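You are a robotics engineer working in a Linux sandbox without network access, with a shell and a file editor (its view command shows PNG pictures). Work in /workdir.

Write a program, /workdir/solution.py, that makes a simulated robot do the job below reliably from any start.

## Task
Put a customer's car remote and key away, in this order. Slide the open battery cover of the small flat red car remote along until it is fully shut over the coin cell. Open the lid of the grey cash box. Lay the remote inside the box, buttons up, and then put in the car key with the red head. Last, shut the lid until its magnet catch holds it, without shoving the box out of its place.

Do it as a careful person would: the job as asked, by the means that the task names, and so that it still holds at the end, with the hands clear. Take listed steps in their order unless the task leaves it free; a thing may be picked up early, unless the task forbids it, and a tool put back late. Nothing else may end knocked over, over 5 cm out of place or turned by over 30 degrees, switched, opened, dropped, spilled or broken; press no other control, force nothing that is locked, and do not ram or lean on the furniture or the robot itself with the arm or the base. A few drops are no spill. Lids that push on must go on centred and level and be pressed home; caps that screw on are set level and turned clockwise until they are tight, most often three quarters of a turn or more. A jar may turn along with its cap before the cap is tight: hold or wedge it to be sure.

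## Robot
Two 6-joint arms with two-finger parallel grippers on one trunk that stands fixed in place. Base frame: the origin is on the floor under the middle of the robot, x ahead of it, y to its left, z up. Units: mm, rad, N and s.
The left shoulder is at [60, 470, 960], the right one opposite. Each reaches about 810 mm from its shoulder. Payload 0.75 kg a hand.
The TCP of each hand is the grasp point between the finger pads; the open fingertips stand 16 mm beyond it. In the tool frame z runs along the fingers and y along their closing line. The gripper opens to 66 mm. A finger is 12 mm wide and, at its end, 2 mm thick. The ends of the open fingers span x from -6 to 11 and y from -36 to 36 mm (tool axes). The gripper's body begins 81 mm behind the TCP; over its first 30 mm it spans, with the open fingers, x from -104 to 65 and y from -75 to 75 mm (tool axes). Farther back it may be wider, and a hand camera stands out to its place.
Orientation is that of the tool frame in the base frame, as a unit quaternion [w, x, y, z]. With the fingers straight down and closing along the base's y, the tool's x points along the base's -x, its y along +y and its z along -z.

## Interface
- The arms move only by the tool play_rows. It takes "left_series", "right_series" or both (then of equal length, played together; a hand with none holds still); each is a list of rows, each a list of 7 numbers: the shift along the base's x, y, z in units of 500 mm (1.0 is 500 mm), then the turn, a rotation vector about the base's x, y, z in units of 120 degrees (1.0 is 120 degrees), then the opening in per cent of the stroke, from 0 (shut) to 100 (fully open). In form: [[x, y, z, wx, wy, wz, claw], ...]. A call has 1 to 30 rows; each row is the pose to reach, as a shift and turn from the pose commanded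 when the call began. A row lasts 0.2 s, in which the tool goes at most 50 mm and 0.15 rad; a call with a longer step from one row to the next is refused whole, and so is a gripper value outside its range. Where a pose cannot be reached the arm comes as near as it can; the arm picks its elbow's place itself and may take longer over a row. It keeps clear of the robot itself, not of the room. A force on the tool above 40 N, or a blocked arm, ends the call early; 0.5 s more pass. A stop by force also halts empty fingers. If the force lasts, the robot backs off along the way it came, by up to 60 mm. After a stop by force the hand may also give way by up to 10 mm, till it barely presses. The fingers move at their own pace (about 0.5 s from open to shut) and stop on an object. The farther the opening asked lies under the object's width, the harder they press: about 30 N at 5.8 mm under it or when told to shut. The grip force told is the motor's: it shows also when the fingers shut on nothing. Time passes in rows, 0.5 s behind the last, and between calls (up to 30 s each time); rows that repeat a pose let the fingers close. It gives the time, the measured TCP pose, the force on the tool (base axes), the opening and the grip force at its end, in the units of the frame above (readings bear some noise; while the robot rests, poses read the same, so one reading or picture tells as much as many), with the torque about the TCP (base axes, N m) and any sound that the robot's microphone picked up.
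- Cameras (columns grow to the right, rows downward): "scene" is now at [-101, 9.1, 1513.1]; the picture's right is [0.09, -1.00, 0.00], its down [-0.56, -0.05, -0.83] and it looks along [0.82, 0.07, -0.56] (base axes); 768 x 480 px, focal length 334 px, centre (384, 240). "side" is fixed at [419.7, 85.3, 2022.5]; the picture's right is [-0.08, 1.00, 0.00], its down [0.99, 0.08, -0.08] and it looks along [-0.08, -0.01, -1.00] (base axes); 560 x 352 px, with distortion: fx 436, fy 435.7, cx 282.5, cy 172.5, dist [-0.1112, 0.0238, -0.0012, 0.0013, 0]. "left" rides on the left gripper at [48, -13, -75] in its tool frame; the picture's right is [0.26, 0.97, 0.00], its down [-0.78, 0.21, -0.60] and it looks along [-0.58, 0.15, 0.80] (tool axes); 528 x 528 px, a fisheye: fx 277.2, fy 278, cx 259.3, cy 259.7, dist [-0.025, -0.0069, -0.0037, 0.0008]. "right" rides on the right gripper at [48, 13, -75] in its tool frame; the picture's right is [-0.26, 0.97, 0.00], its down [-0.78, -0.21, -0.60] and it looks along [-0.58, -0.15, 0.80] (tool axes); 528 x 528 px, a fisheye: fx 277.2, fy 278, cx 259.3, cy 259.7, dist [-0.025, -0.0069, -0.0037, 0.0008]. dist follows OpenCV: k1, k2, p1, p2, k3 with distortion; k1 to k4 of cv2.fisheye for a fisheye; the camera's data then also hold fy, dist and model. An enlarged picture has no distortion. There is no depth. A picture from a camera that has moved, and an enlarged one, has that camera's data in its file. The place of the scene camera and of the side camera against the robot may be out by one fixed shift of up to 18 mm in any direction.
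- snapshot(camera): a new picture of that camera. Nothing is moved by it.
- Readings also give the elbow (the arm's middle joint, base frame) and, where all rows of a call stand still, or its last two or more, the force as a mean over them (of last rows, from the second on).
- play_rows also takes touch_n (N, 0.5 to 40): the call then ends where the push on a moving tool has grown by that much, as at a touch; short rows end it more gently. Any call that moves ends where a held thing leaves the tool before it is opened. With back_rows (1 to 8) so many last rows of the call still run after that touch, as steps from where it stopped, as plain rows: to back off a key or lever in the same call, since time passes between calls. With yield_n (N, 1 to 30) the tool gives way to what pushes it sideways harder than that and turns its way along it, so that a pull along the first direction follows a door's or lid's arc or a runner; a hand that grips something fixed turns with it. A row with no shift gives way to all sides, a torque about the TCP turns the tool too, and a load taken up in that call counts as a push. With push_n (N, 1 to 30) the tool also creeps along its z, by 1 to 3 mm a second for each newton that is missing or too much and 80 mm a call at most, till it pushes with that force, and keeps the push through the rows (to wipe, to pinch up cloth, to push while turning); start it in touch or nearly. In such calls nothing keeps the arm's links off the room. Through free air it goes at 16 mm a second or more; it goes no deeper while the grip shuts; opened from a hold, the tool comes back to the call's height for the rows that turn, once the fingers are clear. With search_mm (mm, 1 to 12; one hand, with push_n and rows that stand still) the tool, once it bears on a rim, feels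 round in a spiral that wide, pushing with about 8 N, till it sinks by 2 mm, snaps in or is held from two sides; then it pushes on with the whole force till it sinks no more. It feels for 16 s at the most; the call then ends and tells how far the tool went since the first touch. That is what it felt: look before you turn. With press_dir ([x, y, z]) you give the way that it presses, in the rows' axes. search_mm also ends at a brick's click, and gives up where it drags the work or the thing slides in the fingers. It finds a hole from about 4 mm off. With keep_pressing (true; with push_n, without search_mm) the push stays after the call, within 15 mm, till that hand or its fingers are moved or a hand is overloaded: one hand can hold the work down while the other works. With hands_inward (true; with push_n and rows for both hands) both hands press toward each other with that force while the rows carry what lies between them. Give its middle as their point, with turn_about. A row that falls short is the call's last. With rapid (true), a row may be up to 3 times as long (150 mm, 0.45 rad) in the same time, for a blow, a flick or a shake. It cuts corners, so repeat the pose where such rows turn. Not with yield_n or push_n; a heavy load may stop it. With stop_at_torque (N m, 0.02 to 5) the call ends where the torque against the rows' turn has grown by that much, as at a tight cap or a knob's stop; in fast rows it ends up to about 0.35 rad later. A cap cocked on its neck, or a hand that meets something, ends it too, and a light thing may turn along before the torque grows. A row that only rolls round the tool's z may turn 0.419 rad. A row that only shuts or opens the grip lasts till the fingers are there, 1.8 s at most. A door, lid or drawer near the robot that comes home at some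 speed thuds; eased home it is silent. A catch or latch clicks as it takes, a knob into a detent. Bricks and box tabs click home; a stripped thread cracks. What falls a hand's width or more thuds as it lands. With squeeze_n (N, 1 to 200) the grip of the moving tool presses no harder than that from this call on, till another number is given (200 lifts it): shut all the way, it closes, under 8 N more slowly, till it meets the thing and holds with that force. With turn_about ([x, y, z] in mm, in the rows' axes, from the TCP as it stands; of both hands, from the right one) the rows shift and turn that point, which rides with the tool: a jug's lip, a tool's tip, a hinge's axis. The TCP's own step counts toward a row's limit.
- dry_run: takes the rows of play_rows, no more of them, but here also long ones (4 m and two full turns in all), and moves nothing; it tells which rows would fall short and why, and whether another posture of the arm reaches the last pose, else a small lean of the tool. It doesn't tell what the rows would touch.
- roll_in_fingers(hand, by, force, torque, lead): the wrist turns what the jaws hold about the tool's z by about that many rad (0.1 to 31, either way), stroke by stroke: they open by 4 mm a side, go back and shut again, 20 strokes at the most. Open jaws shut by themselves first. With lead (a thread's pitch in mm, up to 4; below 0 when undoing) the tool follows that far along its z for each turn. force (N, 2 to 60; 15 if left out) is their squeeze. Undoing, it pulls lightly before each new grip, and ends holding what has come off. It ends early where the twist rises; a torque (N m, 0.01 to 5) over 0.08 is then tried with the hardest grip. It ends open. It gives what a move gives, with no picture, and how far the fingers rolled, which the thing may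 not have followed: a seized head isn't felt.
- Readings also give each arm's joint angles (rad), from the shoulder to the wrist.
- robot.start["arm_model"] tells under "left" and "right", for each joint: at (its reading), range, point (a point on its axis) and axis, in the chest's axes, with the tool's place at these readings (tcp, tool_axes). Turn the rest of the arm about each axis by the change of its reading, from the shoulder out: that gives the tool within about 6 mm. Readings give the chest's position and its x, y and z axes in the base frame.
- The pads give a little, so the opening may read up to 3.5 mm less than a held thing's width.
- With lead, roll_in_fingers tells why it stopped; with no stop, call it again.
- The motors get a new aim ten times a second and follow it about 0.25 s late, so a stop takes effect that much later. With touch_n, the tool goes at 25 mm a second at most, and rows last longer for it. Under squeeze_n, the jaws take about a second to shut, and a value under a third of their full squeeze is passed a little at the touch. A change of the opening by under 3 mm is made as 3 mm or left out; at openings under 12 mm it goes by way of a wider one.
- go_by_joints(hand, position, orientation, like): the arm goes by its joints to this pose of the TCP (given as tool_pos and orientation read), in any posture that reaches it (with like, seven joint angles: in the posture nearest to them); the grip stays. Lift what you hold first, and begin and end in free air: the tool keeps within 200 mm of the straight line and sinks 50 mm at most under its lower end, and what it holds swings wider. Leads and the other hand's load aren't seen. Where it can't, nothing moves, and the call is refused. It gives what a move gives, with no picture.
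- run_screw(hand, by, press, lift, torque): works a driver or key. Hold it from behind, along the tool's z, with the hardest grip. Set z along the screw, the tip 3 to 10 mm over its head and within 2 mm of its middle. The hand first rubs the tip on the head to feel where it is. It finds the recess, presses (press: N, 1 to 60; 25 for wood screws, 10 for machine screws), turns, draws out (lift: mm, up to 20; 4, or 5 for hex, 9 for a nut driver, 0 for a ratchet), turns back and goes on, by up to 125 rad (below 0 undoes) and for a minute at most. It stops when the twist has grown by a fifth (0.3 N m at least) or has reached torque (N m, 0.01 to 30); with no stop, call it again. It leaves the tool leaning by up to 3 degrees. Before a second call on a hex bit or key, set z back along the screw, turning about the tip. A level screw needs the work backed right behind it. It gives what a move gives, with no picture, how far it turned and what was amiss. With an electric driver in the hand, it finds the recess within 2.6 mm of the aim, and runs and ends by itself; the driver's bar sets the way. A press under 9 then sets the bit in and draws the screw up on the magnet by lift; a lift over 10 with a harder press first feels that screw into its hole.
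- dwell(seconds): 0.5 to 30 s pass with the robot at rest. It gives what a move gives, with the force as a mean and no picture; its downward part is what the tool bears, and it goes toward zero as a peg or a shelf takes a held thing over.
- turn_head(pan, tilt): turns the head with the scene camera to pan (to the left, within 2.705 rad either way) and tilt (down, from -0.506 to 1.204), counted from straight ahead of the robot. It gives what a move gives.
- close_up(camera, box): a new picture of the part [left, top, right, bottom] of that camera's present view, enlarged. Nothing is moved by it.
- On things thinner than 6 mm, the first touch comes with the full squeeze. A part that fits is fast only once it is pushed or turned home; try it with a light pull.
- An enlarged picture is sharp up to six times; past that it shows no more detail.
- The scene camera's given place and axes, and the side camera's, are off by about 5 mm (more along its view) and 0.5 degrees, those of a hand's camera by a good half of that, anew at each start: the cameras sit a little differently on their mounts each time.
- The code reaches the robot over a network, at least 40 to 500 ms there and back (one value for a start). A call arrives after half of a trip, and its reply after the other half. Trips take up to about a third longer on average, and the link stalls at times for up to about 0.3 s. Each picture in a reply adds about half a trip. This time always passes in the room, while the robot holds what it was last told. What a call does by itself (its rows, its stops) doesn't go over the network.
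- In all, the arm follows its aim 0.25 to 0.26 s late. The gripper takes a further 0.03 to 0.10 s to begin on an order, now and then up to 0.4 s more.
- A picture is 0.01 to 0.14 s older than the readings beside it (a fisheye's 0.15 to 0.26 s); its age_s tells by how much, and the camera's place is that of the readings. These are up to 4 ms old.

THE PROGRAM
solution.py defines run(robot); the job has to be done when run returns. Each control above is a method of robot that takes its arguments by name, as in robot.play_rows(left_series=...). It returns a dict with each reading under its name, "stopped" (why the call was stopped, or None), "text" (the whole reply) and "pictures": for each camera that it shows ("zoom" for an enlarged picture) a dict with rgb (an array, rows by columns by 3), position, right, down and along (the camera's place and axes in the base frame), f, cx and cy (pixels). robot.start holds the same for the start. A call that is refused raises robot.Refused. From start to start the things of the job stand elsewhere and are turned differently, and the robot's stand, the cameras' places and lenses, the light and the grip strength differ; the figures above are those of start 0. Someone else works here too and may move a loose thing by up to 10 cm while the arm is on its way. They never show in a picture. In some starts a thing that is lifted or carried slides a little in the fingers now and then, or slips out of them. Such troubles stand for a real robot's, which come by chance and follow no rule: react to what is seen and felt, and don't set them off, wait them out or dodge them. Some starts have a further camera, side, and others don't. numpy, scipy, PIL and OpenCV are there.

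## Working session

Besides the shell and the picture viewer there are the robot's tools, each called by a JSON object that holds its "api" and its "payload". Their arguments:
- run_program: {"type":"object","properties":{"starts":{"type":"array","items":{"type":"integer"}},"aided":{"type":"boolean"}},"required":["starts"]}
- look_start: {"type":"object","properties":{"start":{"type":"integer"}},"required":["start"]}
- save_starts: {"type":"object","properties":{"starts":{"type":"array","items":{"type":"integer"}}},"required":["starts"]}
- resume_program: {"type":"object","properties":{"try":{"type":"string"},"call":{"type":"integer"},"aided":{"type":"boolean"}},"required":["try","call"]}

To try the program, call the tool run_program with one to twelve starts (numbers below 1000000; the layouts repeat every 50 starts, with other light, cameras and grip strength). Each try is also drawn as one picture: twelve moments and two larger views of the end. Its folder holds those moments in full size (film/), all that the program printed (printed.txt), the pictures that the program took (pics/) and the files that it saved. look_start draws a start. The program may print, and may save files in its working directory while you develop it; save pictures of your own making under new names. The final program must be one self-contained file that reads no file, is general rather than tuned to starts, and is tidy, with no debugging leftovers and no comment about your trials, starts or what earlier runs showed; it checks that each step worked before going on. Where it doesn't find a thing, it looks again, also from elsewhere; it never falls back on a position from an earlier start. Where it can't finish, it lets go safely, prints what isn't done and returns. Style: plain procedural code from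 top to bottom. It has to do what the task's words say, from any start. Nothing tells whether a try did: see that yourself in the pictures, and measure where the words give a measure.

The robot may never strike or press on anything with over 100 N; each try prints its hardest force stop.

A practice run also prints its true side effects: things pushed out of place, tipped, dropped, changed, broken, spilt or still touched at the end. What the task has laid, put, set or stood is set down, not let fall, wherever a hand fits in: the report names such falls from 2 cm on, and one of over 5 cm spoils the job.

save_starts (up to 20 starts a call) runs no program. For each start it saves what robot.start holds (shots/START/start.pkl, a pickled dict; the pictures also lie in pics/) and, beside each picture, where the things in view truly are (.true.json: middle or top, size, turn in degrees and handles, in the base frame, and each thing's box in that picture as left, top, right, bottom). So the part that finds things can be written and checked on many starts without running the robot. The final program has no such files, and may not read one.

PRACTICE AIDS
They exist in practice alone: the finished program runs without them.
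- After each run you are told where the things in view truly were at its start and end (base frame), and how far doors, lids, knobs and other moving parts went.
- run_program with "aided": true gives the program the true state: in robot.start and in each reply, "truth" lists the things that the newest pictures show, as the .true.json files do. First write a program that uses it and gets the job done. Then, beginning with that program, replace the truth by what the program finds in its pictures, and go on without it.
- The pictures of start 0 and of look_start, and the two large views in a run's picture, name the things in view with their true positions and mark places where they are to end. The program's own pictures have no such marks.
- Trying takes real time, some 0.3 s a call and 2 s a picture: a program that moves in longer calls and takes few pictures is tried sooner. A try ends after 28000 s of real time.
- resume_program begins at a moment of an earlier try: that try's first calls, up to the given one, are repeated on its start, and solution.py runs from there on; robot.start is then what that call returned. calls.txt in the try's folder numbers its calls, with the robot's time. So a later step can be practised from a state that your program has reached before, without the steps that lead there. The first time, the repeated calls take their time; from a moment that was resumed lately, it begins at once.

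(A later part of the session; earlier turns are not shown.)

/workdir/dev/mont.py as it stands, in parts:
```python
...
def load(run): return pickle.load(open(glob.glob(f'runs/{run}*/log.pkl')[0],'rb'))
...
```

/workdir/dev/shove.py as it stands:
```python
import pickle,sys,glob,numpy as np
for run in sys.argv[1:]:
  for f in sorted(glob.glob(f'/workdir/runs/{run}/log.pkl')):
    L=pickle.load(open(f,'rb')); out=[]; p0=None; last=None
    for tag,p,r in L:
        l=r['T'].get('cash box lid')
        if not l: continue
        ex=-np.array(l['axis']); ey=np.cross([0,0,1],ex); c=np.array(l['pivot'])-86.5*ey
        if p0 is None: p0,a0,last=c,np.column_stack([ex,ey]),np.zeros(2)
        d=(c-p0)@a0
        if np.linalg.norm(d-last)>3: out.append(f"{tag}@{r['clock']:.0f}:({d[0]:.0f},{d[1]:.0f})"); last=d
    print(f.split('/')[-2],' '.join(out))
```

{"api": "run_program", "payload": {"starts": [338,349,305,319,47,44,34,38], "aided": true}}

```text
start 338: the program ran to its end; ended at 436 s after 195 calls; force stops 0; side effects: none; picture: runs/081_start338/film.png
truly, at the start (base frame, mm): red car remote battery cover middle [384.0, -208.0, 894.0], slid to 24.0 (shut 0.0, open 24.0); cash box lid middle [445.0, -29.0, 956.0], turned to -0.0 degrees (shut 0.0, open 105.0); red car remote middle [384.0, -209.0, 886.0], turned -161.0 degrees; car key middle [346.0, 129.0, 883.0], turned -140.0 degrees; blister pack middle [450.0, 469.0, 884.0], turned -87.0 degrees; blister pack middle [451.0, 559.0, 884.0], turned -91.0 degrees; blister pack middle [451.0, 379.0, 884.0], turned -88.0 degrees; access card middle [497.0, -422.0, 883.0], turned -91.0 degrees; access card middle [497.0, -318.0, 883.0], turned -91.0 degrees; card tray middle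 [530.0, -370.0, 886.0], turned -90.0 degrees; coin cell middle [391.0, -230.0, 890.0], turned -161.0 degrees; access card middle [563.0, -422.0, 883.0], turned -89.0 degrees; battery pack middle [520.0, -670.0, 906.0], turned -82.0 degrees; red car remote unlock button middle [367.0, -189.0, 896.0], slid to -0.0 (shut 0.0, open 2.0); red car remote lock button middle [385.0, -183.0, 896.0], slid to -0.0 (shut 0.0, open 2.0); access card middle [563.0, -318.0, 883.0], turned -90.0 degrees
truly, at the end (base frame, mm): red car remote battery cover middle [423.0, -45.0, 898.0], slid to 0.0 (shut 0.0, open 24.0); cash box lid middle [439.0, -23.0, 956.0], turned to -0.0 degrees (shut 0.0, open 105.0); red car remote middle [445.0, -43.0, 890.0], turned 94.0 degrees; cash box top [439.0, -25.0, 884.0], turned -167.0 degrees; car key middle [383.0, -38.0, 887.0], turned -87.0 degrees; blister pack middle [450.0, 469.0, 884.0], turned -87.0 degrees; blister pack middle [451.0, 559.0, 884.0], turned -91.0 degrees; blister pack middle [451.0, 379.0, 884.0], turned -88.0 degrees; access card middle [497.0, -422.0, 883.0], turned -91.0 degrees; access card middle [497.0, -318.0, 883.0], turned -91.0 degrees; card tray middle [530.0, -370.0, 886.0], turned -90.0 degrees; access card middle [563.0, -422.0, 883.0], turned -89.0 degrees; battery pack middle [520.0, -670.0, 906.0], turned -82.0 degrees; access card middle [563.0, -318.0, 883.0], turned -90.0 degrees
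truly, parts that move: red car remote battery cover slides from 0 (shut) to 24 (open) mm: 24 at the start, -0 to 24 on the way, 0 at the end; cash box lid turns from 0 (shut) to 105 (open) degrees: -0 at the start, -0 to 105 on the way, -0 at the end; red car remote unlock button slides from 0 (shut) to 2 (open) mm: -0 at the start, -0 to -0 on the way, -0 at the end; red car remote lock button slides from 0 (shut) to 2 (open) mm: -0 at the start, -0 to -0 on the way, -0 at the end; label printer print button slides from 0 (shut) to 2 (open) mm: -0 at the start, -0 to -0 on the way, -0 at the end; electronics bench cards drawer slides from 0 (shut) to 330 (open) mm: 0 at the start, 0 to 0 on the way, 0 at the end; label printer lid turns from 0 (shut) to 100 (open) degrees: -0 at the start, -0 to -0 on the way, -0 at the end
290 STOP stopped in row 10 (left hand): the held thing left the tool; the commanded pose is now the; 294 carry key l c4 False; 294 == putt-key False [456 -41 -167]

start 349: the program ran to its end; ended at 919 s after 345 calls; force stops 0; side effects: none; picture: runs/081_start349/film.png
truly, at the start (base frame, mm): red car remote battery cover middle [386.0, -36.0, 894.0], slid to 24.0 (shut 0.0, open 24.0); cash box lid middle [496.0, 168.0, 956.0], turned to -0.0 degrees (shut 0.0, open 105.0); red car remote middle [385.0, -36.0, 886.0], turned 95.0 degrees; car key middle [464.0, 370.0, 883.0], turned 143.0 degrees; battery pack middle [520.0, -570.0, 906.0], turned -82.0 degrees; access card middle [497.0, -322.0, 883.0], turned -91.0 degrees; cash box middle [494.0, 168.0, 906.0], turned 88.0 degrees; battery pack middle [510.0, -680.0, 906.0], turned -95.0 degrees; red car remote unlock button middle [408.0, -25.0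, 896.0], slid to -0.0 (shut 0.0, open 2.0); coin cell middle [363.0, -38.0, 890.0], turned 95.0 degrees; access card middle [563.0, -322.0, 883.0], turned -89.0 degrees; card tray middle [530.0, -270.0, 886.0], turned -90.0 degrees; red car remote lock button middle [410.0, -44.0, 896.0], slid to -0.0 (shut 0.0, open 2.0); access card middle [497.0, -218.0, 883.0], turned -91.0 degrees
truly, at the end (base frame, mm): red car remote battery cover middle [505.0, 152.0, 898.0], slid to 0.0 (shut 0.0, open 24.0); cash box lid middle [500.0, 164.0, 956.0], turned to -0.0 degrees (shut 0.0, open 105.0); red car remote middle [501.0, 130.0, 890.0], turned -12.0 degrees; car key middle [493.0, 228.0, 887.0], turned 170.0 degrees; blister pack middle [451.0, 479.0, 884.0], turned -88.0 degrees; blister pack middle [450.0, 569.0, 884.0], turned -87.0 degrees; blister pack middle [451.0, 659.0, 884.0], turned -91.0 degrees; battery pack middle [520.0, -570.0, 906.0], turned -82.0 degrees; access card middle [497.0, -322.0, 883.0], turned -91.0 degrees; battery pack middle [510.0, -680.0, 906.0], turned -95.0 degrees; access card middle [563.0, -322.0, 883.0], turned -89.0 degrees; card tray middle [530.0, -270.0, 886.0], turned -90.0 degrees; access card middle [497.0, -218.0, 883.0], turned -91.0 degrees
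truly, parts that move: red car remote battery cover slides from 0 (shut) to 24 (open) mm: 24 at the start, 0 to 24 on the way, 0 at the end; cash box lid turns from 0 (shut) to 105 (open) degrees: -0 at the start, -0 to 105 on the way, -0 at the end; red car remote unlock button slides from 0 (shut) to 2 (open) mm: -0 at the start, -0 to -0 on the way, -0 at the end; red car remote lock button slides from 0 (shut) to 2 (open) mm: -0 at the start, -0 to -0 on the way, -0 at the end; label printer print button slides from 0 (shut) to 2 (open) mm: -0 at the start, -0 to -0 on the way, -0 at the end; label printer lid turns from 0 (shut) to 100 (open) degrees: -0 at the start, -0 to -0 on the way, -0 at the end; electronics bench cards drawer slides from 0 (shut) to 330 (open) mm: 0 at the start, 0 to 0 on the way, 0 at the end; heat sealer arm turns from 0 (shut) to 28 (open) degrees: -0 at the start, -0 to -0 on the way, -0 at the end
77 STOP stopped in row 2 (right hand): the held thing left the tool; the commanded pose is now the; 243 hold_box r False 0 lid -0.0; 292 == open-box False [457 169 102]; 494 sight#46 box NONE q0.34 lid9 d [0. 0. 0.] tilt [0. 0. 0.] tip [-171.3  -12.6  175.1]; 500 == open-box False [435 177 100]; 628 hold_box r False 2 lid -0.0

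start 305: the program ran to its end; ended at 570 s after 240 calls; force stops 0; side effects: none; picture: runs/081_start305/film.png
truly, at the start (base frame, mm): red car remote battery cover middle [362.0, -194.0, 894.0], slid to 24.0 (shut 0.0, open 24.0); cash box lid middle [423.0, 32.0, 956.0], turned to -0.0 degrees (shut 0.0, open 105.0); red car remote middle [363.0, -194.0, 886.0], turned -102.0 degrees; cash box top [422.0, 30.0, 884.0], turned 139.0 degrees; car key middle [510.0, 230.0, 883.0], turned 87.0 degrees; blister pack middle [451.0, 509.0, 884.0], turned -91.0 degrees; blister pack middle [450.0, 419.0, 884.0], turned -87.0 degrees; access card middle [497.0, -472.0, 883.0], turned -91.0 degrees; blister pack middle [451.0, 329.0, 884.0], turned -88.0 degrees; access card middle [497.0, -368.0, 883.0], turned -91.0 degrees; card tray middle [530.0, -420.0, 886.0], turned -90.0 degrees; access card middle [563.0, -472.0, 883.0], turned -89.0 degrees; red car remote unlock button middle [338.0, -198.0, 896.0], slid to -0.0 (shut 0.0, open 2.0); coin cell middle [385.0, -198.0, 890.0], turned -102.0 degrees; access card middle [563.0, -368.0, 883.0], turned -90.0 degrees; red car remote lock button middle [341.0, -180.0, 896.0], slid to -0.0 (shut 0.0, open 2.0)
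truly, at the end (base frame, mm): red car remote battery cover middle [410.0, 75.0, 898.0], slid to 0.0 (shut 0.0, open 24.0); cash box lid middle [425.0, 33.0, 956.0], turned to -0.0 degrees (shut 0.0, open 105.0); red car remote middle [395.0, 57.0, 890.0], turned -39.0 degrees; cash box top [423.0, 32.0, 884.0], turned 139.0 degrees; car key middle [459.0, 12.0, 887.0], turned 120.0 degrees; blister pack middle [451.0, 509.0, 884.0], turned -91.0 degrees; blister pack middle [450.0, 419.0, 884.0], turned -87.0 degrees; access card middle [497.0, -472.0, 883.0], turned -91.0 degrees; blister pack middle [451.0, 329.0, 884.0], turned -88.0 degrees; access card middle [497.0, -368.0, 883.0], turned -91.0 degrees; card tray middle [530.0, -420.0, 886.0], turned -90.0 degrees; access card middle [563.0, -472.0, 883.0], turned -89.0 degrees; access card middle [563.0, -368.0, 883.0], turned -90.0 degrees; battery pack middle [520.0, -720.0, 906.0], turned -82.0 degrees; key record middle [450.0, 780.0, 880.0], its own corners [[336.0, 648.0, 880.0], [545.0, 633.0, 880.0], [564.0, 912.0, 880.0], [355.0, 927.0, 880.0]], 100% lying open
truly, parts that move: red car remote battery cover slides from 0 (shut) to 24 (open) mm: 24 at the start, -0 to 24 on the way, 0 at the end; cash box lid turns from 0 (shut) to 105 (open) degrees: -0 at the start, -0 to 105 on the way, -0 at the end; red car remote unlock button slides from 0 (shut) to 2 (open) mm: -0 at the start, -0 to -0 on the way, -0 at the end; red car remote lock button slides from 0 (shut) to 2 (open) mm: -0 at the start, -0 to -0 on the way, -0 at the end; electronics bench cards drawer slides from 0 (shut) to 330 (open) mm: 0 at the start, 0 to 0 on the way, 0 at the end; label printer print button slides from 0 (shut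) to 2 (open) mm: -0 at the start, -0 to -0 on the way, -0 at the end; heat sealer arm turns from 0 (shut) to 28 (open) degrees: -0 at the start, -0 to -0 on the way, -0 at the end; label printer lid turns from 0 (shut) to 100 (open) degrees: -0 at the start, -0 to -0 on the way, -0 at the end
109 STOP stopped in row 9 (right hand): the held thing left the tool; the commanded pose is now the; 112 carry remote r c10 False

start 319: the program ran to its end; ended at 447 s after 216 calls; force stops 0; side effects: none; picture: runs/081_start319/film.png
truly, at the start (base frame, mm): red car remote battery cover middle [326.0, -20.0, 894.0], slid to 24.0 (shut 0.0, open 24.0); cash box lid middle [455.0, 33.0, 956.0], turned to -0.0 degrees (shut 0.0, open 105.0); red car remote middle [326.0, -21.0, 886.0], turned 178.0 degrees; car key middle [561.0, 278.0, 883.0], turned -80.0 degrees; blister pack middle [451.0, 429.0, 884.0], turned -88.0 degrees; blister pack middle [450.0, 519.0, 884.0], turned -87.0 degrees; blister pack middle [451.0, 609.0, 884.0], turned -91.0 degrees; access card middle [497.0, -372.0, 883.0], turned -91.0 degrees; battery pack middle [520.0, -620.0, 906.0], turned -82.0 degrees; card tray middle [530.0, -320.0, 886.0], turned -90.0 degrees; access card middle [563.0, -372.0, 883.0], turned -89.0 degrees; access card middle [497.0, -268.0, 883.0], turned -91.0 degrees; battery pack middle [510.0, -730.0, 906.0], turned -95.0 degrees; access card middle [563.0, -268.0, 883.0], turned -90.0 degrees
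truly, at the end (base frame, mm): red car remote battery cover middle [481.0, -23.0, 898.0], slid to 0.0 (shut 0.0, open 24.0); cash box lid middle [462.0, 39.0, 956.0], turned to -0.0 degrees (shut 0.0, open 105.0); red car remote middle [484.0, -1.0, 890.0], turned 174.0 degrees; car key middle [442.0, 74.0, 887.0], turned -128.0 degrees; blister pack middle [451.0, 429.0, 884.0], turned -88.0 degrees; blister pack middle [450.0, 519.0, 884.0], turned -87.0 degrees; blister pack middle [451.0, 609.0, 884.0], turned -91.0 degrees; access card middle [497.0, -372.0, 883.0], turned -91.0 degrees; battery pack middle [520.0, -620.0, 906.0], turned -82.0 degrees; card tray middle [530.0, -320.0, 886.0], turned -90.0 degrees; access card middle [497.0, -268.0, 883.0], turned -91.0 degrees; access card middle [563.0, -372.0, 883.0], turned -89.0 degrees; battery pack middle [510.0, -730.0, 906.0], turned -95.0 degrees; access card middle [563.0, -268.0, 883.0], turned -90.0 degrees
truly, parts that move: red car remote battery cover slides from 0 (shut) to 24 (open) mm: 24 at the start, -0 to 24 on the way, 0 at the end; cash box lid turns from 0 (shut) to 105 (open) degrees: -0 at the start, -0 to 105 on the way, -0 at the end; red car remote lock button slides from 0 (shut) to 2 (open) mm: -0 at the start, -0 to -0 on the way, -0 at the end; red car remote unlock button slides from 0 (shut) to 2 (open) mm: -0 at the start, -0 to -0 on the way, -0 at the end; label printer print button slides from 0 (shut) to 2 (open) mm: -0 at the start, -0 to -0 on the way, -0 at the end; electronics bench cards drawer slides from 0 (shut) to 330 (open) mm: 0 at the start, 0 to 0 on the way, 0 at the end; label printer lid turns from 0 (shut) to 100 (open) degrees: -0 at the start, -0 to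 -0 on the way, -0 at the end; heat sealer arm turns from 0 (shut) to 28 (open) degrees: -0 at the start, -0 to -0 on the way, -0 at the end

start 47: the program ran to its end; ended at 533 s after 243 calls; force stops 4, the hardest at 40 N; side effects: none; picture: runs/081_start47/film.png
truly, at the start (base frame, mm): red car remote battery cover middle [350.0, -24.0, 894.0], slid to 24.0 (shut 0.0, open 24.0); cash box lid middle [513.0, 21.0, 956.0], turned to -0.0 degrees (shut 0.0, open 105.0); red car remote middle [351.0, -24.0, 886.0], turned -94.0 degrees; car key middle [571.0, 343.0, 883.0], turned -110.0 degrees; blister pack middle [451.0, 429.0, 884.0], turned -88.0 degrees; blister pack middle [450.0, 519.0, 884.0], turned -87.0 degrees; blister pack middle [451.0, 609.0, 884.0], turned -91.0 degrees; access card middle [497.0, -372.0, 883.0], turned -91.0 degrees; battery pack middle [520.0, -620.0, 906.0], turned -82.0 degrees; card tray middle [530.0, -320.0, 886.0], turned -90.0 degrees; access card middle [563.0, -372.0, 883.0], turned -89.0 degrees; access card middle [497.0, -268.0, 883.0], turned -91.0 degrees; battery pack middle [510.0, -730.0, 906.0], turned -95.0 degrees; access card middle [563.0, -268.0, 883.0], turned -90.0 degrees
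truly, at the end (base frame, mm): red car remote battery cover middle [506.0, 84.0, 898.0], slid to 0.0 (shut 0.0, open 24.0); cash box lid middle [511.0, 27.0, 956.0], turned to -0.0 degrees (shut 0.0, open 105.0); red car remote middle [528.0, 82.0, 890.0], turned 84.0 degrees; cash box top [514.0, 26.0, 884.0], turned -93.0 degrees; car key middle [506.0, 17.0, 887.0], turned 168.0 degrees; blister pack middle [451.0, 429.0, 884.0], turned -88.0 degrees; blister pack middle [450.0, 519.0, 884.0], turned -87.0 degrees; blister pack middle [451.0, 609.0, 884.0], turned -91.0 degrees; access card middle [497.0, -372.0, 883.0], turned -91.0 degrees; battery pack middle [520.0, -620.0, 906.0], turned -82.0 degrees; card tray middle [530.0, -320.0, 886.0], turned -90.0 degrees; access card middle [563.0, -372.0, 883.0], turned -89.0 degrees; access card middle [497.0, -268.0, 883.0], turned -91.0 degrees; battery pack middle [510.0, -730.0, 906.0], turned -95.0 degrees; access card middle [563.0, -268.0, 883.0], turned -90.0 degrees
truly, parts that move: red car remote battery cover slides from 0 (shut) to 24 (open) mm: 24 at the start, -0 to 24 on the way, 0 at the end; cash box lid turns from 0 (shut) to 105 (open) degrees: -0 at the start, -0 to 105 on the way, -0 at the end; red car remote lock button slides from 0 (shut) to 2 (open) mm: -0 at the start, -0 to -0 on the way, -0 at the end; red car remote unlock button slides from 0 (shut) to 2 (open) mm: -0 at the start, -0 to -0 on the way, -0 at the end; label printer print button slides from 0 (shut) to 2 (open) mm: -0 at the start, -0 to -0 on the way, -0 at the end; electronics bench cards drawer slides from 0 (shut) to 330 (open) mm: 0 at the start, 0 to 0 on the way, 0 at the end; label printer lid turns from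 0 (shut) to 100 (open) degrees: -0 at the start, -0 to -0 on the way, -0 at the end; card encoder encode button slides from 0 (shut) to 2 (open) mm: -0 at the start, -0 to -0 on the way, -0 at the end
123 STOP stopped in row 2 (left hand): the force on the tool passed its limit at 40 N (the readings; 211 == open-box False [521 30 -95]; 516 STOP stopped in row 6 (right hand): the force on the tool passed its limit at 40 N (the reading; 519 STOP stopped in row 4 (right hand): the force on the tool passed its limit at 40 N (the reading; 520 STOP stopped in row 5 (right hand): the force on the tool passed its limit at 40 N (the reading

start 44: the program ran to its end; ended at 543 s after 221 calls; force stops 0; side effects: none; picture: runs/081_start44/film.png
truly, at the start (base frame, mm): red car remote battery cover middle [463.0, -209.0, 894.0], slid to 24.0 (shut 0.0, open 24.0); cash box lid middle [463.0, -38.0, 956.0], turned to -0.0 degrees (shut 0.0, open 105.0); red car remote middle [465.0, -209.0, 886.0], turned -90.0 degrees; car key middle [630.0, 276.0, 883.0], turned -151.0 degrees; blister pack middle [500.0, 469.0, 884.0], turned -87.0 degrees; blister pack middle [501.0, 559.0, 884.0], turned -91.0 degrees; blister pack middle [501.0, 379.0, 884.0], turned -88.0 degrees; access card middle [547.0, -422.0, 883.0], turned -91.0 degrees; red car remote unlock button middle [441.0, -219.0, 896.0], slid to -0.0 (shut 0.0, open 2.0); access card middle [547.0, -318.0, 883.0], turned -91.0 degrees; red car remote lock button middle [441.0, -200.0, 896.0], slid to -0.0 (shut 0.0, open 2.0); card tray middle [580.0, -370.0, 886.0], turned -90.0 degrees; coin cell middle [487.0, -209.0, 890.0], turned -90.0 degrees; access card middle [613.0,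 -422.0, 883.0], turned -89.0 degrees; battery pack middle [570.0, -670.0, 906.0], turned -82.0 degrees; access card middle [613.0, -318.0, 883.0], turned -90.0 degrees
truly, at the end (base frame, mm): red car remote battery cover middle [441.0, -16.0, 898.0], slid to 0.0 (shut 0.0, open 24.0); cash box lid middle [458.0, -43.0, 956.0], turned to -0.0 degrees (shut 0.0, open 105.0); red car remote middle [436.0, -38.0, 890.0], turned -11.0 degrees; car key middle [514.0, -50.0, 887.0], turned 166.0 degrees; blister pack middle [500.0, 469.0, 884.0], turned -87.0 degrees; blister pack middle [501.0, 559.0, 884.0], turned -91.0 degrees; blister pack middle [501.0, 379.0, 884.0], turned -88.0 degrees; access card middle [547.0, -422.0, 883.0], turned -91.0 degrees; access card middle [547.0, -318.0, 883.0], turned -91.0 degrees; card tray middle [580.0, -370.0, 886.0], turned -90.0 degrees; access card middle [613.0, -422.0, 883.0], turned -89.0 degrees; battery pack middle [570.0, -670.0, 906.0], turned -82.0 degrees; access card middle [613.0, -318.0, 883.0], turned -90.0 degrees
truly, parts that move: red car remote battery cover slides from 0 (shut) to 24 (open) mm: 24 at the start, -0 to 24 on the way, 0 at the end; cash box lid turns from 0 (shut) to 105 (open) degrees: -0 at the start, -0 to 105 on the way, -0 at the end; red car remote unlock button slides from 0 (shut) to 2 (open) mm: -0 at the start, -0 to -0 on the way, -0 at the end; red car remote lock button slides from 0 (shut) to 2 (open) mm: -0 at the start, -0 to -0 on the way, -0 at the end; electronics bench cards drawer slides from 0 (shut) to 330 (open) mm: 0 at the start, 0 to 0 on the way, 0 at the end; label printer print button slides from 0 (shut) to 2 (open) mm: -0 at the start, -0 to -0 on the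 way, -0 at the end; heat sealer arm turns from 0 (shut) to 28 (open) degrees: -0 at the start, -0 to -0 on the way, -0 at the end; label printer lid turns from 0 (shut) to 100 (open) degrees: -0 at the start, -0 to -0 on the way, -0 at the end
63 STOP stopped in row 2 (right hand): the held thing left the tool; the commanded pose is now the; 155 == open-box False [479 -26 -9]

start 34: the program ran to its end; ended at 423 s after 190 calls; force stops 0; side effects: none; picture: runs/081_start34/film.png
truly, at the start (base frame, mm): red car remote battery cover middle [421.0, -248.0, 894.0], slid to 24.0 (shut 0.0, open 24.0); cash box lid middle [456.0, -15.0, 956.0], turned to -0.0 degrees (shut 0.0, open 105.0); red car remote middle [420.0, -249.0, 886.0], turned 127.0 degrees; car key middle [426.0, 224.0, 883.0], turned -4.0 degrees; blister pack middle [451.0, 509.0, 884.0], turned -91.0 degrees; blister pack middle [450.0, 419.0, 884.0], turned -87.0 degrees; blister pack middle [451.0, 329.0, 884.0], turned -88.0 degrees; coin cell middle [402.0, -262.0, 890.0], turned 127.0 degrees; red car remote unlock button middle [434.0, -227.0, 896.0], slid to -0.0 (shut 0.0, open 2.0); red car remote lock button middle [445.0, -242.0, 896.0], slid to -0.0 (shut 0.0, open 2.0); cash box middle [456.0, -13.0, 906.0], turned 3.0 degrees; access card middle [497.0, -368.0, 883.0], turned -91.0 degrees; key record middle [450.0, 780.0, 880.0], its own corners [[336.0, 648.0, 880.0], [545.0, 633.0, 880.0], [564.0, 912.0, 880.0], [355.0, 927.0, 880.0]], 100% lying open
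truly, at the end (base frame, mm): red car remote battery cover middle [423.0, -41.0, 898.0], slid to 0.0 (shut 0.0, open 24.0); cash box lid middle [453.0, -21.0, 956.0], turned to -0.0 degrees (shut 0.0, open 105.0); red car remote middle [421.0, -19.0, 890.0], turned -177.0 degrees; cash box top [453.0, -19.0, 884.0], turned 3.0 degrees; car key middle [519.0, -34.0, 887.0], turned 3.0 degrees; blister pack middle [451.0, 509.0, 884.0], turned -91.0 degrees; blister pack middle [450.0, 419.0, 884.0], turned -87.0 degrees; blister pack middle [451.0, 329.0, 884.0], turned -88.0 degrees; access card middle [497.0, -472.0, 883.0], turned -91.0 degrees; access card middle [497.0, -368.0, 883.0], turned -91.0 degrees; card tray middle [530.0, -420.0, 886.0], turned -90.0 degrees; access card middle [563.0, -472.0, 883.0], turned -89.0 degrees; access card middle [563.0, -368.0, 883.0], turned -90.0 degrees; battery pack middle [520.0, -720.0, 906.0], turned -82.0 degrees; key record middle [450.0, 780.0, 880.0], its own corners [[336.0, 648.0, 880.0], [545.0, 633.0, 880.0], [564.0, 912.0, 880.0], [355.0, 927.0, 880.0]], 100% lying open
truly, parts that move: red car remote battery cover slides from 0 (shut) to 24 (open) mm: 24 at the start, -0 to 24 on the way, 0 at the end; cash box lid turns from 0 (shut) to 105 (open) degrees: -0 at the start, -0 to 105 on the way, -0 at the end; red car remote unlock button slides from 0 (shut) to 2 (open) mm: -0 at the start, -0 to -0 on the way, -0 at the end; red car remote lock button slides from 0 (shut) to 2 (open) mm: -0 at the start, -0 to -0 on the way, -0 at the end; label printer print button slides from 0 (shut) to 2 (open) mm: -0 at the start, -0 to -0 on the way, -0 at the end; electronics bench cards drawer slides from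 0 (shut) to 330 (open) mm: 0 at the start, 0 to 0 on the way, 0 at the end; heat sealer arm turns from 0 (shut) to 28 (open) degrees: -0 at the start, -0 to -0 on the way, -0 at the end; label printer lid turns from 0 (shut) to 100 (open) degrees: -0 at the start, -0 to -0 on the way, -0 at the end
100 == open-box False [456 -13 3]; 130 == open-box False [456 -13 3]

start 38: the program ran to its end; ended at 334 s after 153 calls; force stops 0; side effects: none; picture: runs/081_start38/film.png
truly, at the start (base frame, mm): red car remote battery cover middle [384.0, -208.0, 894.0], slid to 24.0 (shut 0.0, open 24.0); cash box lid middle [445.0, -29.0, 956.0], turned to -0.0 degrees (shut 0.0, open 105.0); red car remote middle [384.0, -209.0, 886.0], turned -161.0 degrees; car key middle [346.0, 129.0, 883.0], turned -140.0 degrees; blister pack middle [450.0, 469.0, 884.0], turned -87.0 degrees; blister pack middle [451.0, 559.0, 884.0], turned -91.0 degrees; blister pack middle [451.0, 379.0, 884.0], turned -88.0 degrees; red car remote unlock button middle [367.0, -189.0, 896.0], slid to -0.0 (shut 0.0, open 2.0); red car remote lock button middle [385.0, -183.0, 896.0], slid to -0.0 (shut 0.0, open 2.0); coin cell middle [391.0, -230.0, 890.0], turned -161.0 degrees; cash box middle [445.0, -31.0, 906.0], turned -167.0 degrees; access card middle [497.0, -318.0, 883.0], turned -91.0 degrees; card tray middle [530.0, -370.0, 886.0], turned -90.0 degrees; access card middle [563.0, -318.0, 883.0], turned -90.0 degrees; access card middle [497.0, -422.0, 883.0], turned -91.0 degrees
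truly, at the end (base frame, mm): red car remote battery cover middle [450.0, -6.0, 898.0], slid to 0.0 (shut 0.0, open 24.0); cash box lid middle [442.0, -31.0, 956.0], turned to -0.0 degrees (shut 0.0, open 105.0); red car remote middle [471.0, 3.0, 890.0], turned 114.0 degrees; car key middle [402.0, -37.0, 887.0], turned 110.0 degrees; blister pack middle [450.0, 469.0, 884.0], turned -87.0 degrees; blister pack middle [451.0, 559.0, 884.0], turned -91.0 degrees; blister pack middle [451.0, 379.0, 884.0], turned -88.0 degrees; access card middle [497.0, -422.0, 883.0], turned -91.0 degrees; access card middle [497.0, -318.0, 883.0], turned -91.0 degrees; card tray middle [530.0, -370.0, 886.0], turned -90.0 degrees; access card middle [563.0, -422.0, 883.0], turned -89.0 degrees; battery pack middle [520.0, -670.0, 906.0], turned -82.0 degrees; access card middle [563.0, -318.0, 883.0], turned -90.0 degrees; battery pack middle [510.0, -780.0, 906.0], turned -95.0 degrees
truly, parts that move: red car remote battery cover slides from 0 (shut) to 24 (open) mm: 24 at the start, -0 to 24 on the way, 0 at the end; cash box lid turns from 0 (shut) to 105 (open) degrees: -0 at the start, -0 to 105 on the way, -0 at the end; red car remote unlock button slides from 0 (shut) to 2 (open) mm: -0 at the start, -0 to -0 on the way, -0 at the end; red car remote lock button slides from 0 (shut) to 2 (open) mm: -0 at the start, -0 to -0 on the way, -0 at the end; label printer print button slides from 0 (shut) to 2 (open) mm: -0 at the start, -0 to -0 on the way, -0 at the end; electronics bench cards drawer slides from 0 (shut) to 330 (open) mm: 0 at the start, 0 to 0 on the way, 0 at the end; label printer lid turns from 0 (shut) to 100 (open) degrees: -0 at the start, -0 to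 -0 on the way, -0 at the end; heat sealer arm turns from 0 (shut) to 28 (open) degrees: -0 at the start, -0 to -0 on the way, -0 at the end
58 STOP stopped in row 3 (right hand): the held thing left the tool; the commanded pose is now the
```

```bash
cd /workdir && awk '$1>=268 && $1<=325' runs/081_start338/log.txt | cut -c1-190; echo ------; awk '$1>=92 && $1<=135' runs/081_start305/log.txt | cut -c1-190; echo -----; awk '$1>=495' runs/081_start47/log.txt | cut -c1-170; python3 dev/shove.py '081_*' | cut -c1-420
```

```text
  273  travel r e [1.4 2.3 4.2] q [0.0, -0.14, 1.39, 0.0, 1.89, 0.0]
  273 survey#33 @125 {'b': [468, -40, -167], 'k': [367, 143, -140]} lid 105 | lid 105.0 piv [474.0, -125.0, 934.0] cov 0.0 rem [461.0, -60.0, 890.0] key [346.0, 129.0, 883.0]
  279  travel l e [-1.1  0.8 -4.7] q [-0.6, 0.58, 1.13, -0.38, 1.54, -1.27]
  279 sight#34 key ok q1.00 lid0 d [-12.5   3.4   6.4] tilt [ 0.8 -0.2  0. ] tip [-16.9   9.2  86.8]
  282  move l at [-1.4 -1.1 35.5] w48.0 g0 F[-6 19  0] e [-0.7 -1.1 -2.4]
  282 sight#35 key ok q0.89 lid0 d [-8.5  3.3  3.6] tilt [1.  0.1 0. ] tip [ 1.7 -3.8 38.3]
  284  move l at [ 5.   0.4 13.4] w48.0 g0 F[0 1 6] e [0.3 0.4 0.5]
  286  move l at [4.9 0.8 4.8] w48.9 g2 F[-3  4 21] e [0.2 0.8 5.9]
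  287  stay l at [4.8 0.6 4.6] w48.6 g1 F[-3  6  5]
  290  grip 16.0 l at [5.  0.8 4.1] w24.9 g24 F[-4 11  6]
  290 STOP stopped in row 10 (left hand): the held thing left the tool; the commanded pose is now the
  294  move l at [-7.7 -1.7 77.7] w15.3 g0 F[-1  3  2] e [-0.4 -1.7 -3.2]
  294 carry key l c4 False
  294 == putt-key False [456 -41 -167]
  295  stay l at [-7.2 -0.1 78.9] w29.7 g0 F[-3  8  0]
  298  move l at [-10.4   2.6 161.8] w29.7 g0 F[  5 -15  -8] e [0.7 2.6 3.6]
  302  travel l e [-1.3 -1.4 10.2] q [0.0, -0.14, 1.39, 0.0, 1.89, 0.0]
  302 survey#36 @140 {'b': [467, -40, -167], 'k': [371, 150, -141]} lid 105 | lid 105.0 piv [474.0, -125.0, 934.0] cov 0.0 rem [461.0, -60.0, 890.0] key [349.0, 136.0, 883.0]
  308  travel l e [-2.1 -4.4  2.6] q [-0.59, 0.58, 1.13, -0.37, 1.56, -1.24]
  308 sight#37 key ok q0.95 lid0 d [-12.8   3.9   5.8] tilt [0.5 0.1 0. ] tip [-13.1  13.1  94.7]
  310  move l at [-1.4 -2.  37.3] w48.0 g0 F[-2  2  6] e [-0.6 -2.  -0.6]
  310 sight#38 key ok q1.00 lid0 d [-8.4  3.2  4.3] tilt [0.6 0.3 0. ] tip [ 1.6 -5.3 38.8]
  312  move l at [ 6.9 -0.6 16.2] w48.0 g0 F[ 0 -2  5] e [ 2.3 -0.6  3.3]
  315  move l at [ 4.9 -0.8  4.3] w48.9 g2 F[ 1 -2 17] e [ 0.2 -0.8  5.4]
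  316  stay l at [ 4.8 -1.1  4.1] w48.0 g0 F[0 3 0]
  319  grip 16.0 l at [ 4.2 -1.6  4. ] w24.9 g24 F[ 0 -2  1]
  321  move l at [-8.  -0.3 78.5] w24.9 g24 F[-1  6 -6] e [-0.7 -0.3 -2.4]
------
   97  travel r e [ 0.1 -0.  -3.7] q [0.72, 0.39, 1.37, 0.0, 1.38, 0.92]
   97 sight#15 remote ok q1.00 lid0 d [-10.2   4.9   5.2] tilt [3.2 2.4 0. ] tip [ 2.4 11.2 87.1]
  100  move r at [ 0.9  0.  38. ] w63.0 g0 F[-2  1  8] e [0.9 0.  2. ]
  100 sight#16 remote ok q1.00 lid0 d [-9.9  4.2  6.4] tilt [3.5 2.  0. ] tip [ 0.3 -0.5 36.8]
  103  move r at [-1.2  1.4 10.7] w63.0 g0 F[-3  2  8] e [-1.2  1.4 -0.3]
  105  move r at [-0.2  1.2  1.6] w63.8 g2 F[-6  4 25] e [-0.2  1.2  4.6]
  106  stay r at [0.  1.1 1.7] w63.0 g1 F[ 5 -5 -2]
  109  grip 30.0 r at [-0.6  1.   1.9] w39.1 g28 F[ 2 -1  0]
  109 STOP stopped in row 9 (right hand): the held thing left the tool; the commanded pose is now the
  112  move r at [ 0.9  0.8 76.7] w30.6 g0 F[0 1 1] e [ 0.9  0.8 -2.3]
  112 carry remote r c10 False
  114  stay r at [ 0.5  2.5 78. ] w44.5 g0 F[ 6 -6 -8]
  116  move r at [ -0.4   5.9 161. ] w44.5 g0 F[  0   0 -10] e [-1.   3.3  3. ]
  120  travel r e [2.3 0.6 8.2] q [0.0, -0.14, 1.39, 0.0, 1.89, 0.0]
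  120 survey#17 @64 {'b': [422, 28, 140], 'r': [365, -202, -84]} lid 0 | lid -0.0 piv [366.0, -35.0, 934.0] cov 0.0 rem [361.0, -199.0, 886.0] key [510.0, 230.0, 883.0]
  129  travel r e [-1.8  0.8 -1.9] q [0.71, 0.39, 1.36, 0.0, 1.38, 0.6]
  129 sight#18 remote ok q1.00 lid0 d [-11.4   4.7   5.6] tilt [2.9 2.3 0. ] tip [ 4.7  9.2 88.5]
  132  move r at [ 0.2 -2.3 35.9] w63.4 g0 F[-3  3  7] e [ 0.2 -2.3 -0.1]
  132 sight#19 remote ok q0.99 lid0 d [-10.8   3.9   6.9] tilt [3.4 2.  0. ] tip [-0.6 -2.8 34.6]
  134  move r at [ 1.   0.1 12.4] w63.4 g0 F[-3  3  8] e [1.  0.1 1.4]
-----
  497  travel r e [-5.3  5.1  7.2] q [0.0, -0.14, 1.39, 0.0, 1.89, 0.0]
  497 survey#55 @224 {'b': [510, 32, -101]} lid 0 | lid -0.0 piv [595.0, 13.0, 934.0] cov 0.0 rem [533.0, 82.0, 890.0] key [502.0, 21.0, 887.0]
  497 == shut-box True [510 30 -101]
  497 survey#56 @226 {'b': [510, 32, -101]} lid 0 | lid -0.0 piv [595.0, 13.0, 934.0] cov 0.0 rem [533.0, 82.0, 890.0] key [502.0, 21.0, 887.0]
  504  travel r e [ -0.1   3.6 -12.8] q [0.67, 0.87, 0.51, 0.52, 1.17, 2.37]
  504 sight#57 box ok q1.00 lid0 d [ 1.6 -1.2 -7.3] tilt [-1.8 -3.   0. ] tip [ 18.8  -3.6 174. ]
  508  move r at [  6.1   3.2 113.1] w31.0 g0 F[-4  5  8] e [-0.2  3.2 -6.4]
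  508 sight#58 box ok q0.88 lid0 d [ 2.2 -1.4 -7.5] tilt [-2.  -2.9  0. ] tip [  6.    2.6 113.4]
  511  move r at [-3.3 -1.1 93.3] w31.0 g0 F[ 12 -10   2] e [ 0.2 -1.1 -1.3]
  513  move r at [-3.8  0.3 85.2] w31.0 g0 F[-9  9 14] e [-0.2  0.3  4.7]
  514  stay r at [-3.9  0.5 85.2] w31.2 g1 F[-17  18  10]
  516  grip 0 r at [-4.5 -0.4 85.1] w7.7 g32 F[-16  16   8]
  516 STOP stopped in row 6 (right hand): the force on the tool passed its limit at 40 N (the reading
  519  move r at [ 7.4 11.1 85.3] w7.7 g32 F[-11  12   4] e [3.8 6.4 0.2]
  519 STOP stopped in row 4 (right hand): the force on the tool passed its limit at 40 N (the reading
  520  move r at [ 4.7  9.8 85.4] w7.7 g32 F[ 7 -7  0] e [3.8 9.5 0.2]
  520 STOP stopped in row 5 (right hand): the force on the tool passed its limit at 40 N (the reading
  522  move r at [-0.3  1.2 85.4] w7.7 g32 F[  6 -11   0] e [-0.5  4.4  0.2]
  524  stay r at [ 1.1  6.9 86.5] w22.1 g0 F[-13  12  -1]
  526  move r at [ 10.4  11.5 169.3] w22.1 g0 F[  8 -10  -6] e [2.  3.8 5.9]
  532  travel r e [ 0.5  0.1 17.9] q [0.0, -0.14, 1.39, 0.0, 1.89, 0.0]
  532 survey#59 @243 {'b': [513, 28, -93]} lid 0 | lid -0.0 piv [600.0, 22.0, 934.0] cov 0.0 rem [528.0, 82.0, 890.0] key [506.0, 17.0, 887.0]
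  532 move_box off [-1.4  5.4] -0.3
  532 == leav-box True [514 26 -93]
081_start305 28_scene@267:(-5,-5) 31_hold_box@296:(-12,-6) 34_break_catch@315:(-22,2) 38_scene@372:(-24,7) 52_scene@531:(-4,-5) 56_scene@569:(-0,-1)
081_start319 23_scene@181:(-5,33) 26_hold_box@203:(-0,36) 29_box@219:(1,39) 34_scene@277:(-2,44) 48_scene@413:(6,33) 52_scene@447:(5,-7)
081_start338 17_hold_box@105:(-5,0) 20_break_catch@124:(-10,9) 24_scene@177:(-8,12) 44_scene@393:(-5,8) 48_scene@435:(5,-6)
081_start34 19_hold_box@174:(6,1) 22_break_catch@193:(12,12) 26_scene@245:(12,15) 40_scene@391:(10,12) 44_scene@422:(-3,-6)
081_start349 17_scene@144:(-1,36) 20_scene@189:(-2,26) 24_hold_box@243:(1,27) 27_break_catch@268:(-4,40) 31_scene@320:(-0,37) 38_scene@413:(-4,29) 41_box@450:(-1,30) 42_hold_box@460:(6,32) 45_break_catch@483:(7,59) 50_scene@574:(-4,27) 53_box@612:(0,27) 54_hold_box@628:(4,28) 57_break_catch@654:(1,35) 61_scene@715:(-4,41) 75_scene@881:(-3,33) 79_scene@918:(-4,-3)
081_start38 18_box@104:(-3,-0) 20_break_catch@116:(-6,12) 38_scene@333:(2,3)
081_start44 17_hold_box@110:(5,-0) 20_break_catch@131:(12,12) 27_box@218:(18,13) 28_hold_box@227:(21,14) 31_break_catch@256:(25,24) 35_scene@320:(25,27) 49_scene@497:(22,24) 53_scene@542:(-4,-6)
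081_start47 24_hold_box@162:(-4,-0) 27_break_catch@188:(-7,2) 28_box@198:(-9,6) 34_hold_box@260:(-13,5) 37_break_catch@287:(-15,10) 41_scene@346:(-15,14) 55_scene@497:(-9,-5) 59_scene@532:(-5,-1)
```

```bash
cd /workdir && OMP_NUM_THREADS=1 python3 - <<'EOF'
import pickle,glob,numpy as np
L=[];R=[];K=[]
for f in sorted(glob.glob('runs/081_*/travels.pkl')):
    for t in pickle.load(open(f,'rb')):
        w=t['way']; sc=np.array([0.07,0.07,0.09,0.13,0.13,0.14])
        d=np.diff(w,axis=0)/sc
        L.append(t['lack'].max()); R.append(np.abs(d).max(1).sum()); K.append(np.abs(np.diff(d,axis=0)).max())
L,R,K=map(np.array,(L,R,K))
print(len(L),'lack',np.percentile(L,[50,90,99,100]).round(2),'rows',np.percentile(R,[50,90,100]).round(0),'kink',np.percentile(K,[50,90,99,100]).round(2))
EOF
cat src/[a-e]_*.py > solution.py; python3 -m py_compile solution.py; python3 -m pyflakes solution.py 2>&1 | head; md5sum solution.py; cp solution.py dev/final_C.py; awk 'length>130' solution.py | wc -l; grep -n "print(\|open(" solution.py
```

```text
227 lack [0.   0.01 0.1  0.14] rows [15. 22. 44.] kink [0.41 0.57 1.38 1.7 ]
python3.13: No module named pyflakes
0b7a08eac63110acae6098ec9fb013a3  solution.py
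0
851:    points = footprint(name, *present_pose(name))
1064:def footprint(name, places, turns, wider=0):
1071:    return gap_to(footprint(name, places, turns), blocks(without=(name,))).min(1)
1078:    room = gap_to(footprint(name, places, turns)[:, None, None, ::2] + lifts[..., None, :], blocks(lid, without=(name,)))
1084:    points = footprint(name, places, turns, 14)
1169:    points = footprint(name, np.zeros((1, 3)), np.eye(3)[None])[0, ::2] - SAG * UP
1576:        points = np.concatenate([footprint("key", key_places, key_turns),
1657:            print(f"Not done: {', '.join(what for what, _ in STEPS[number:])} ({trouble}).")
```

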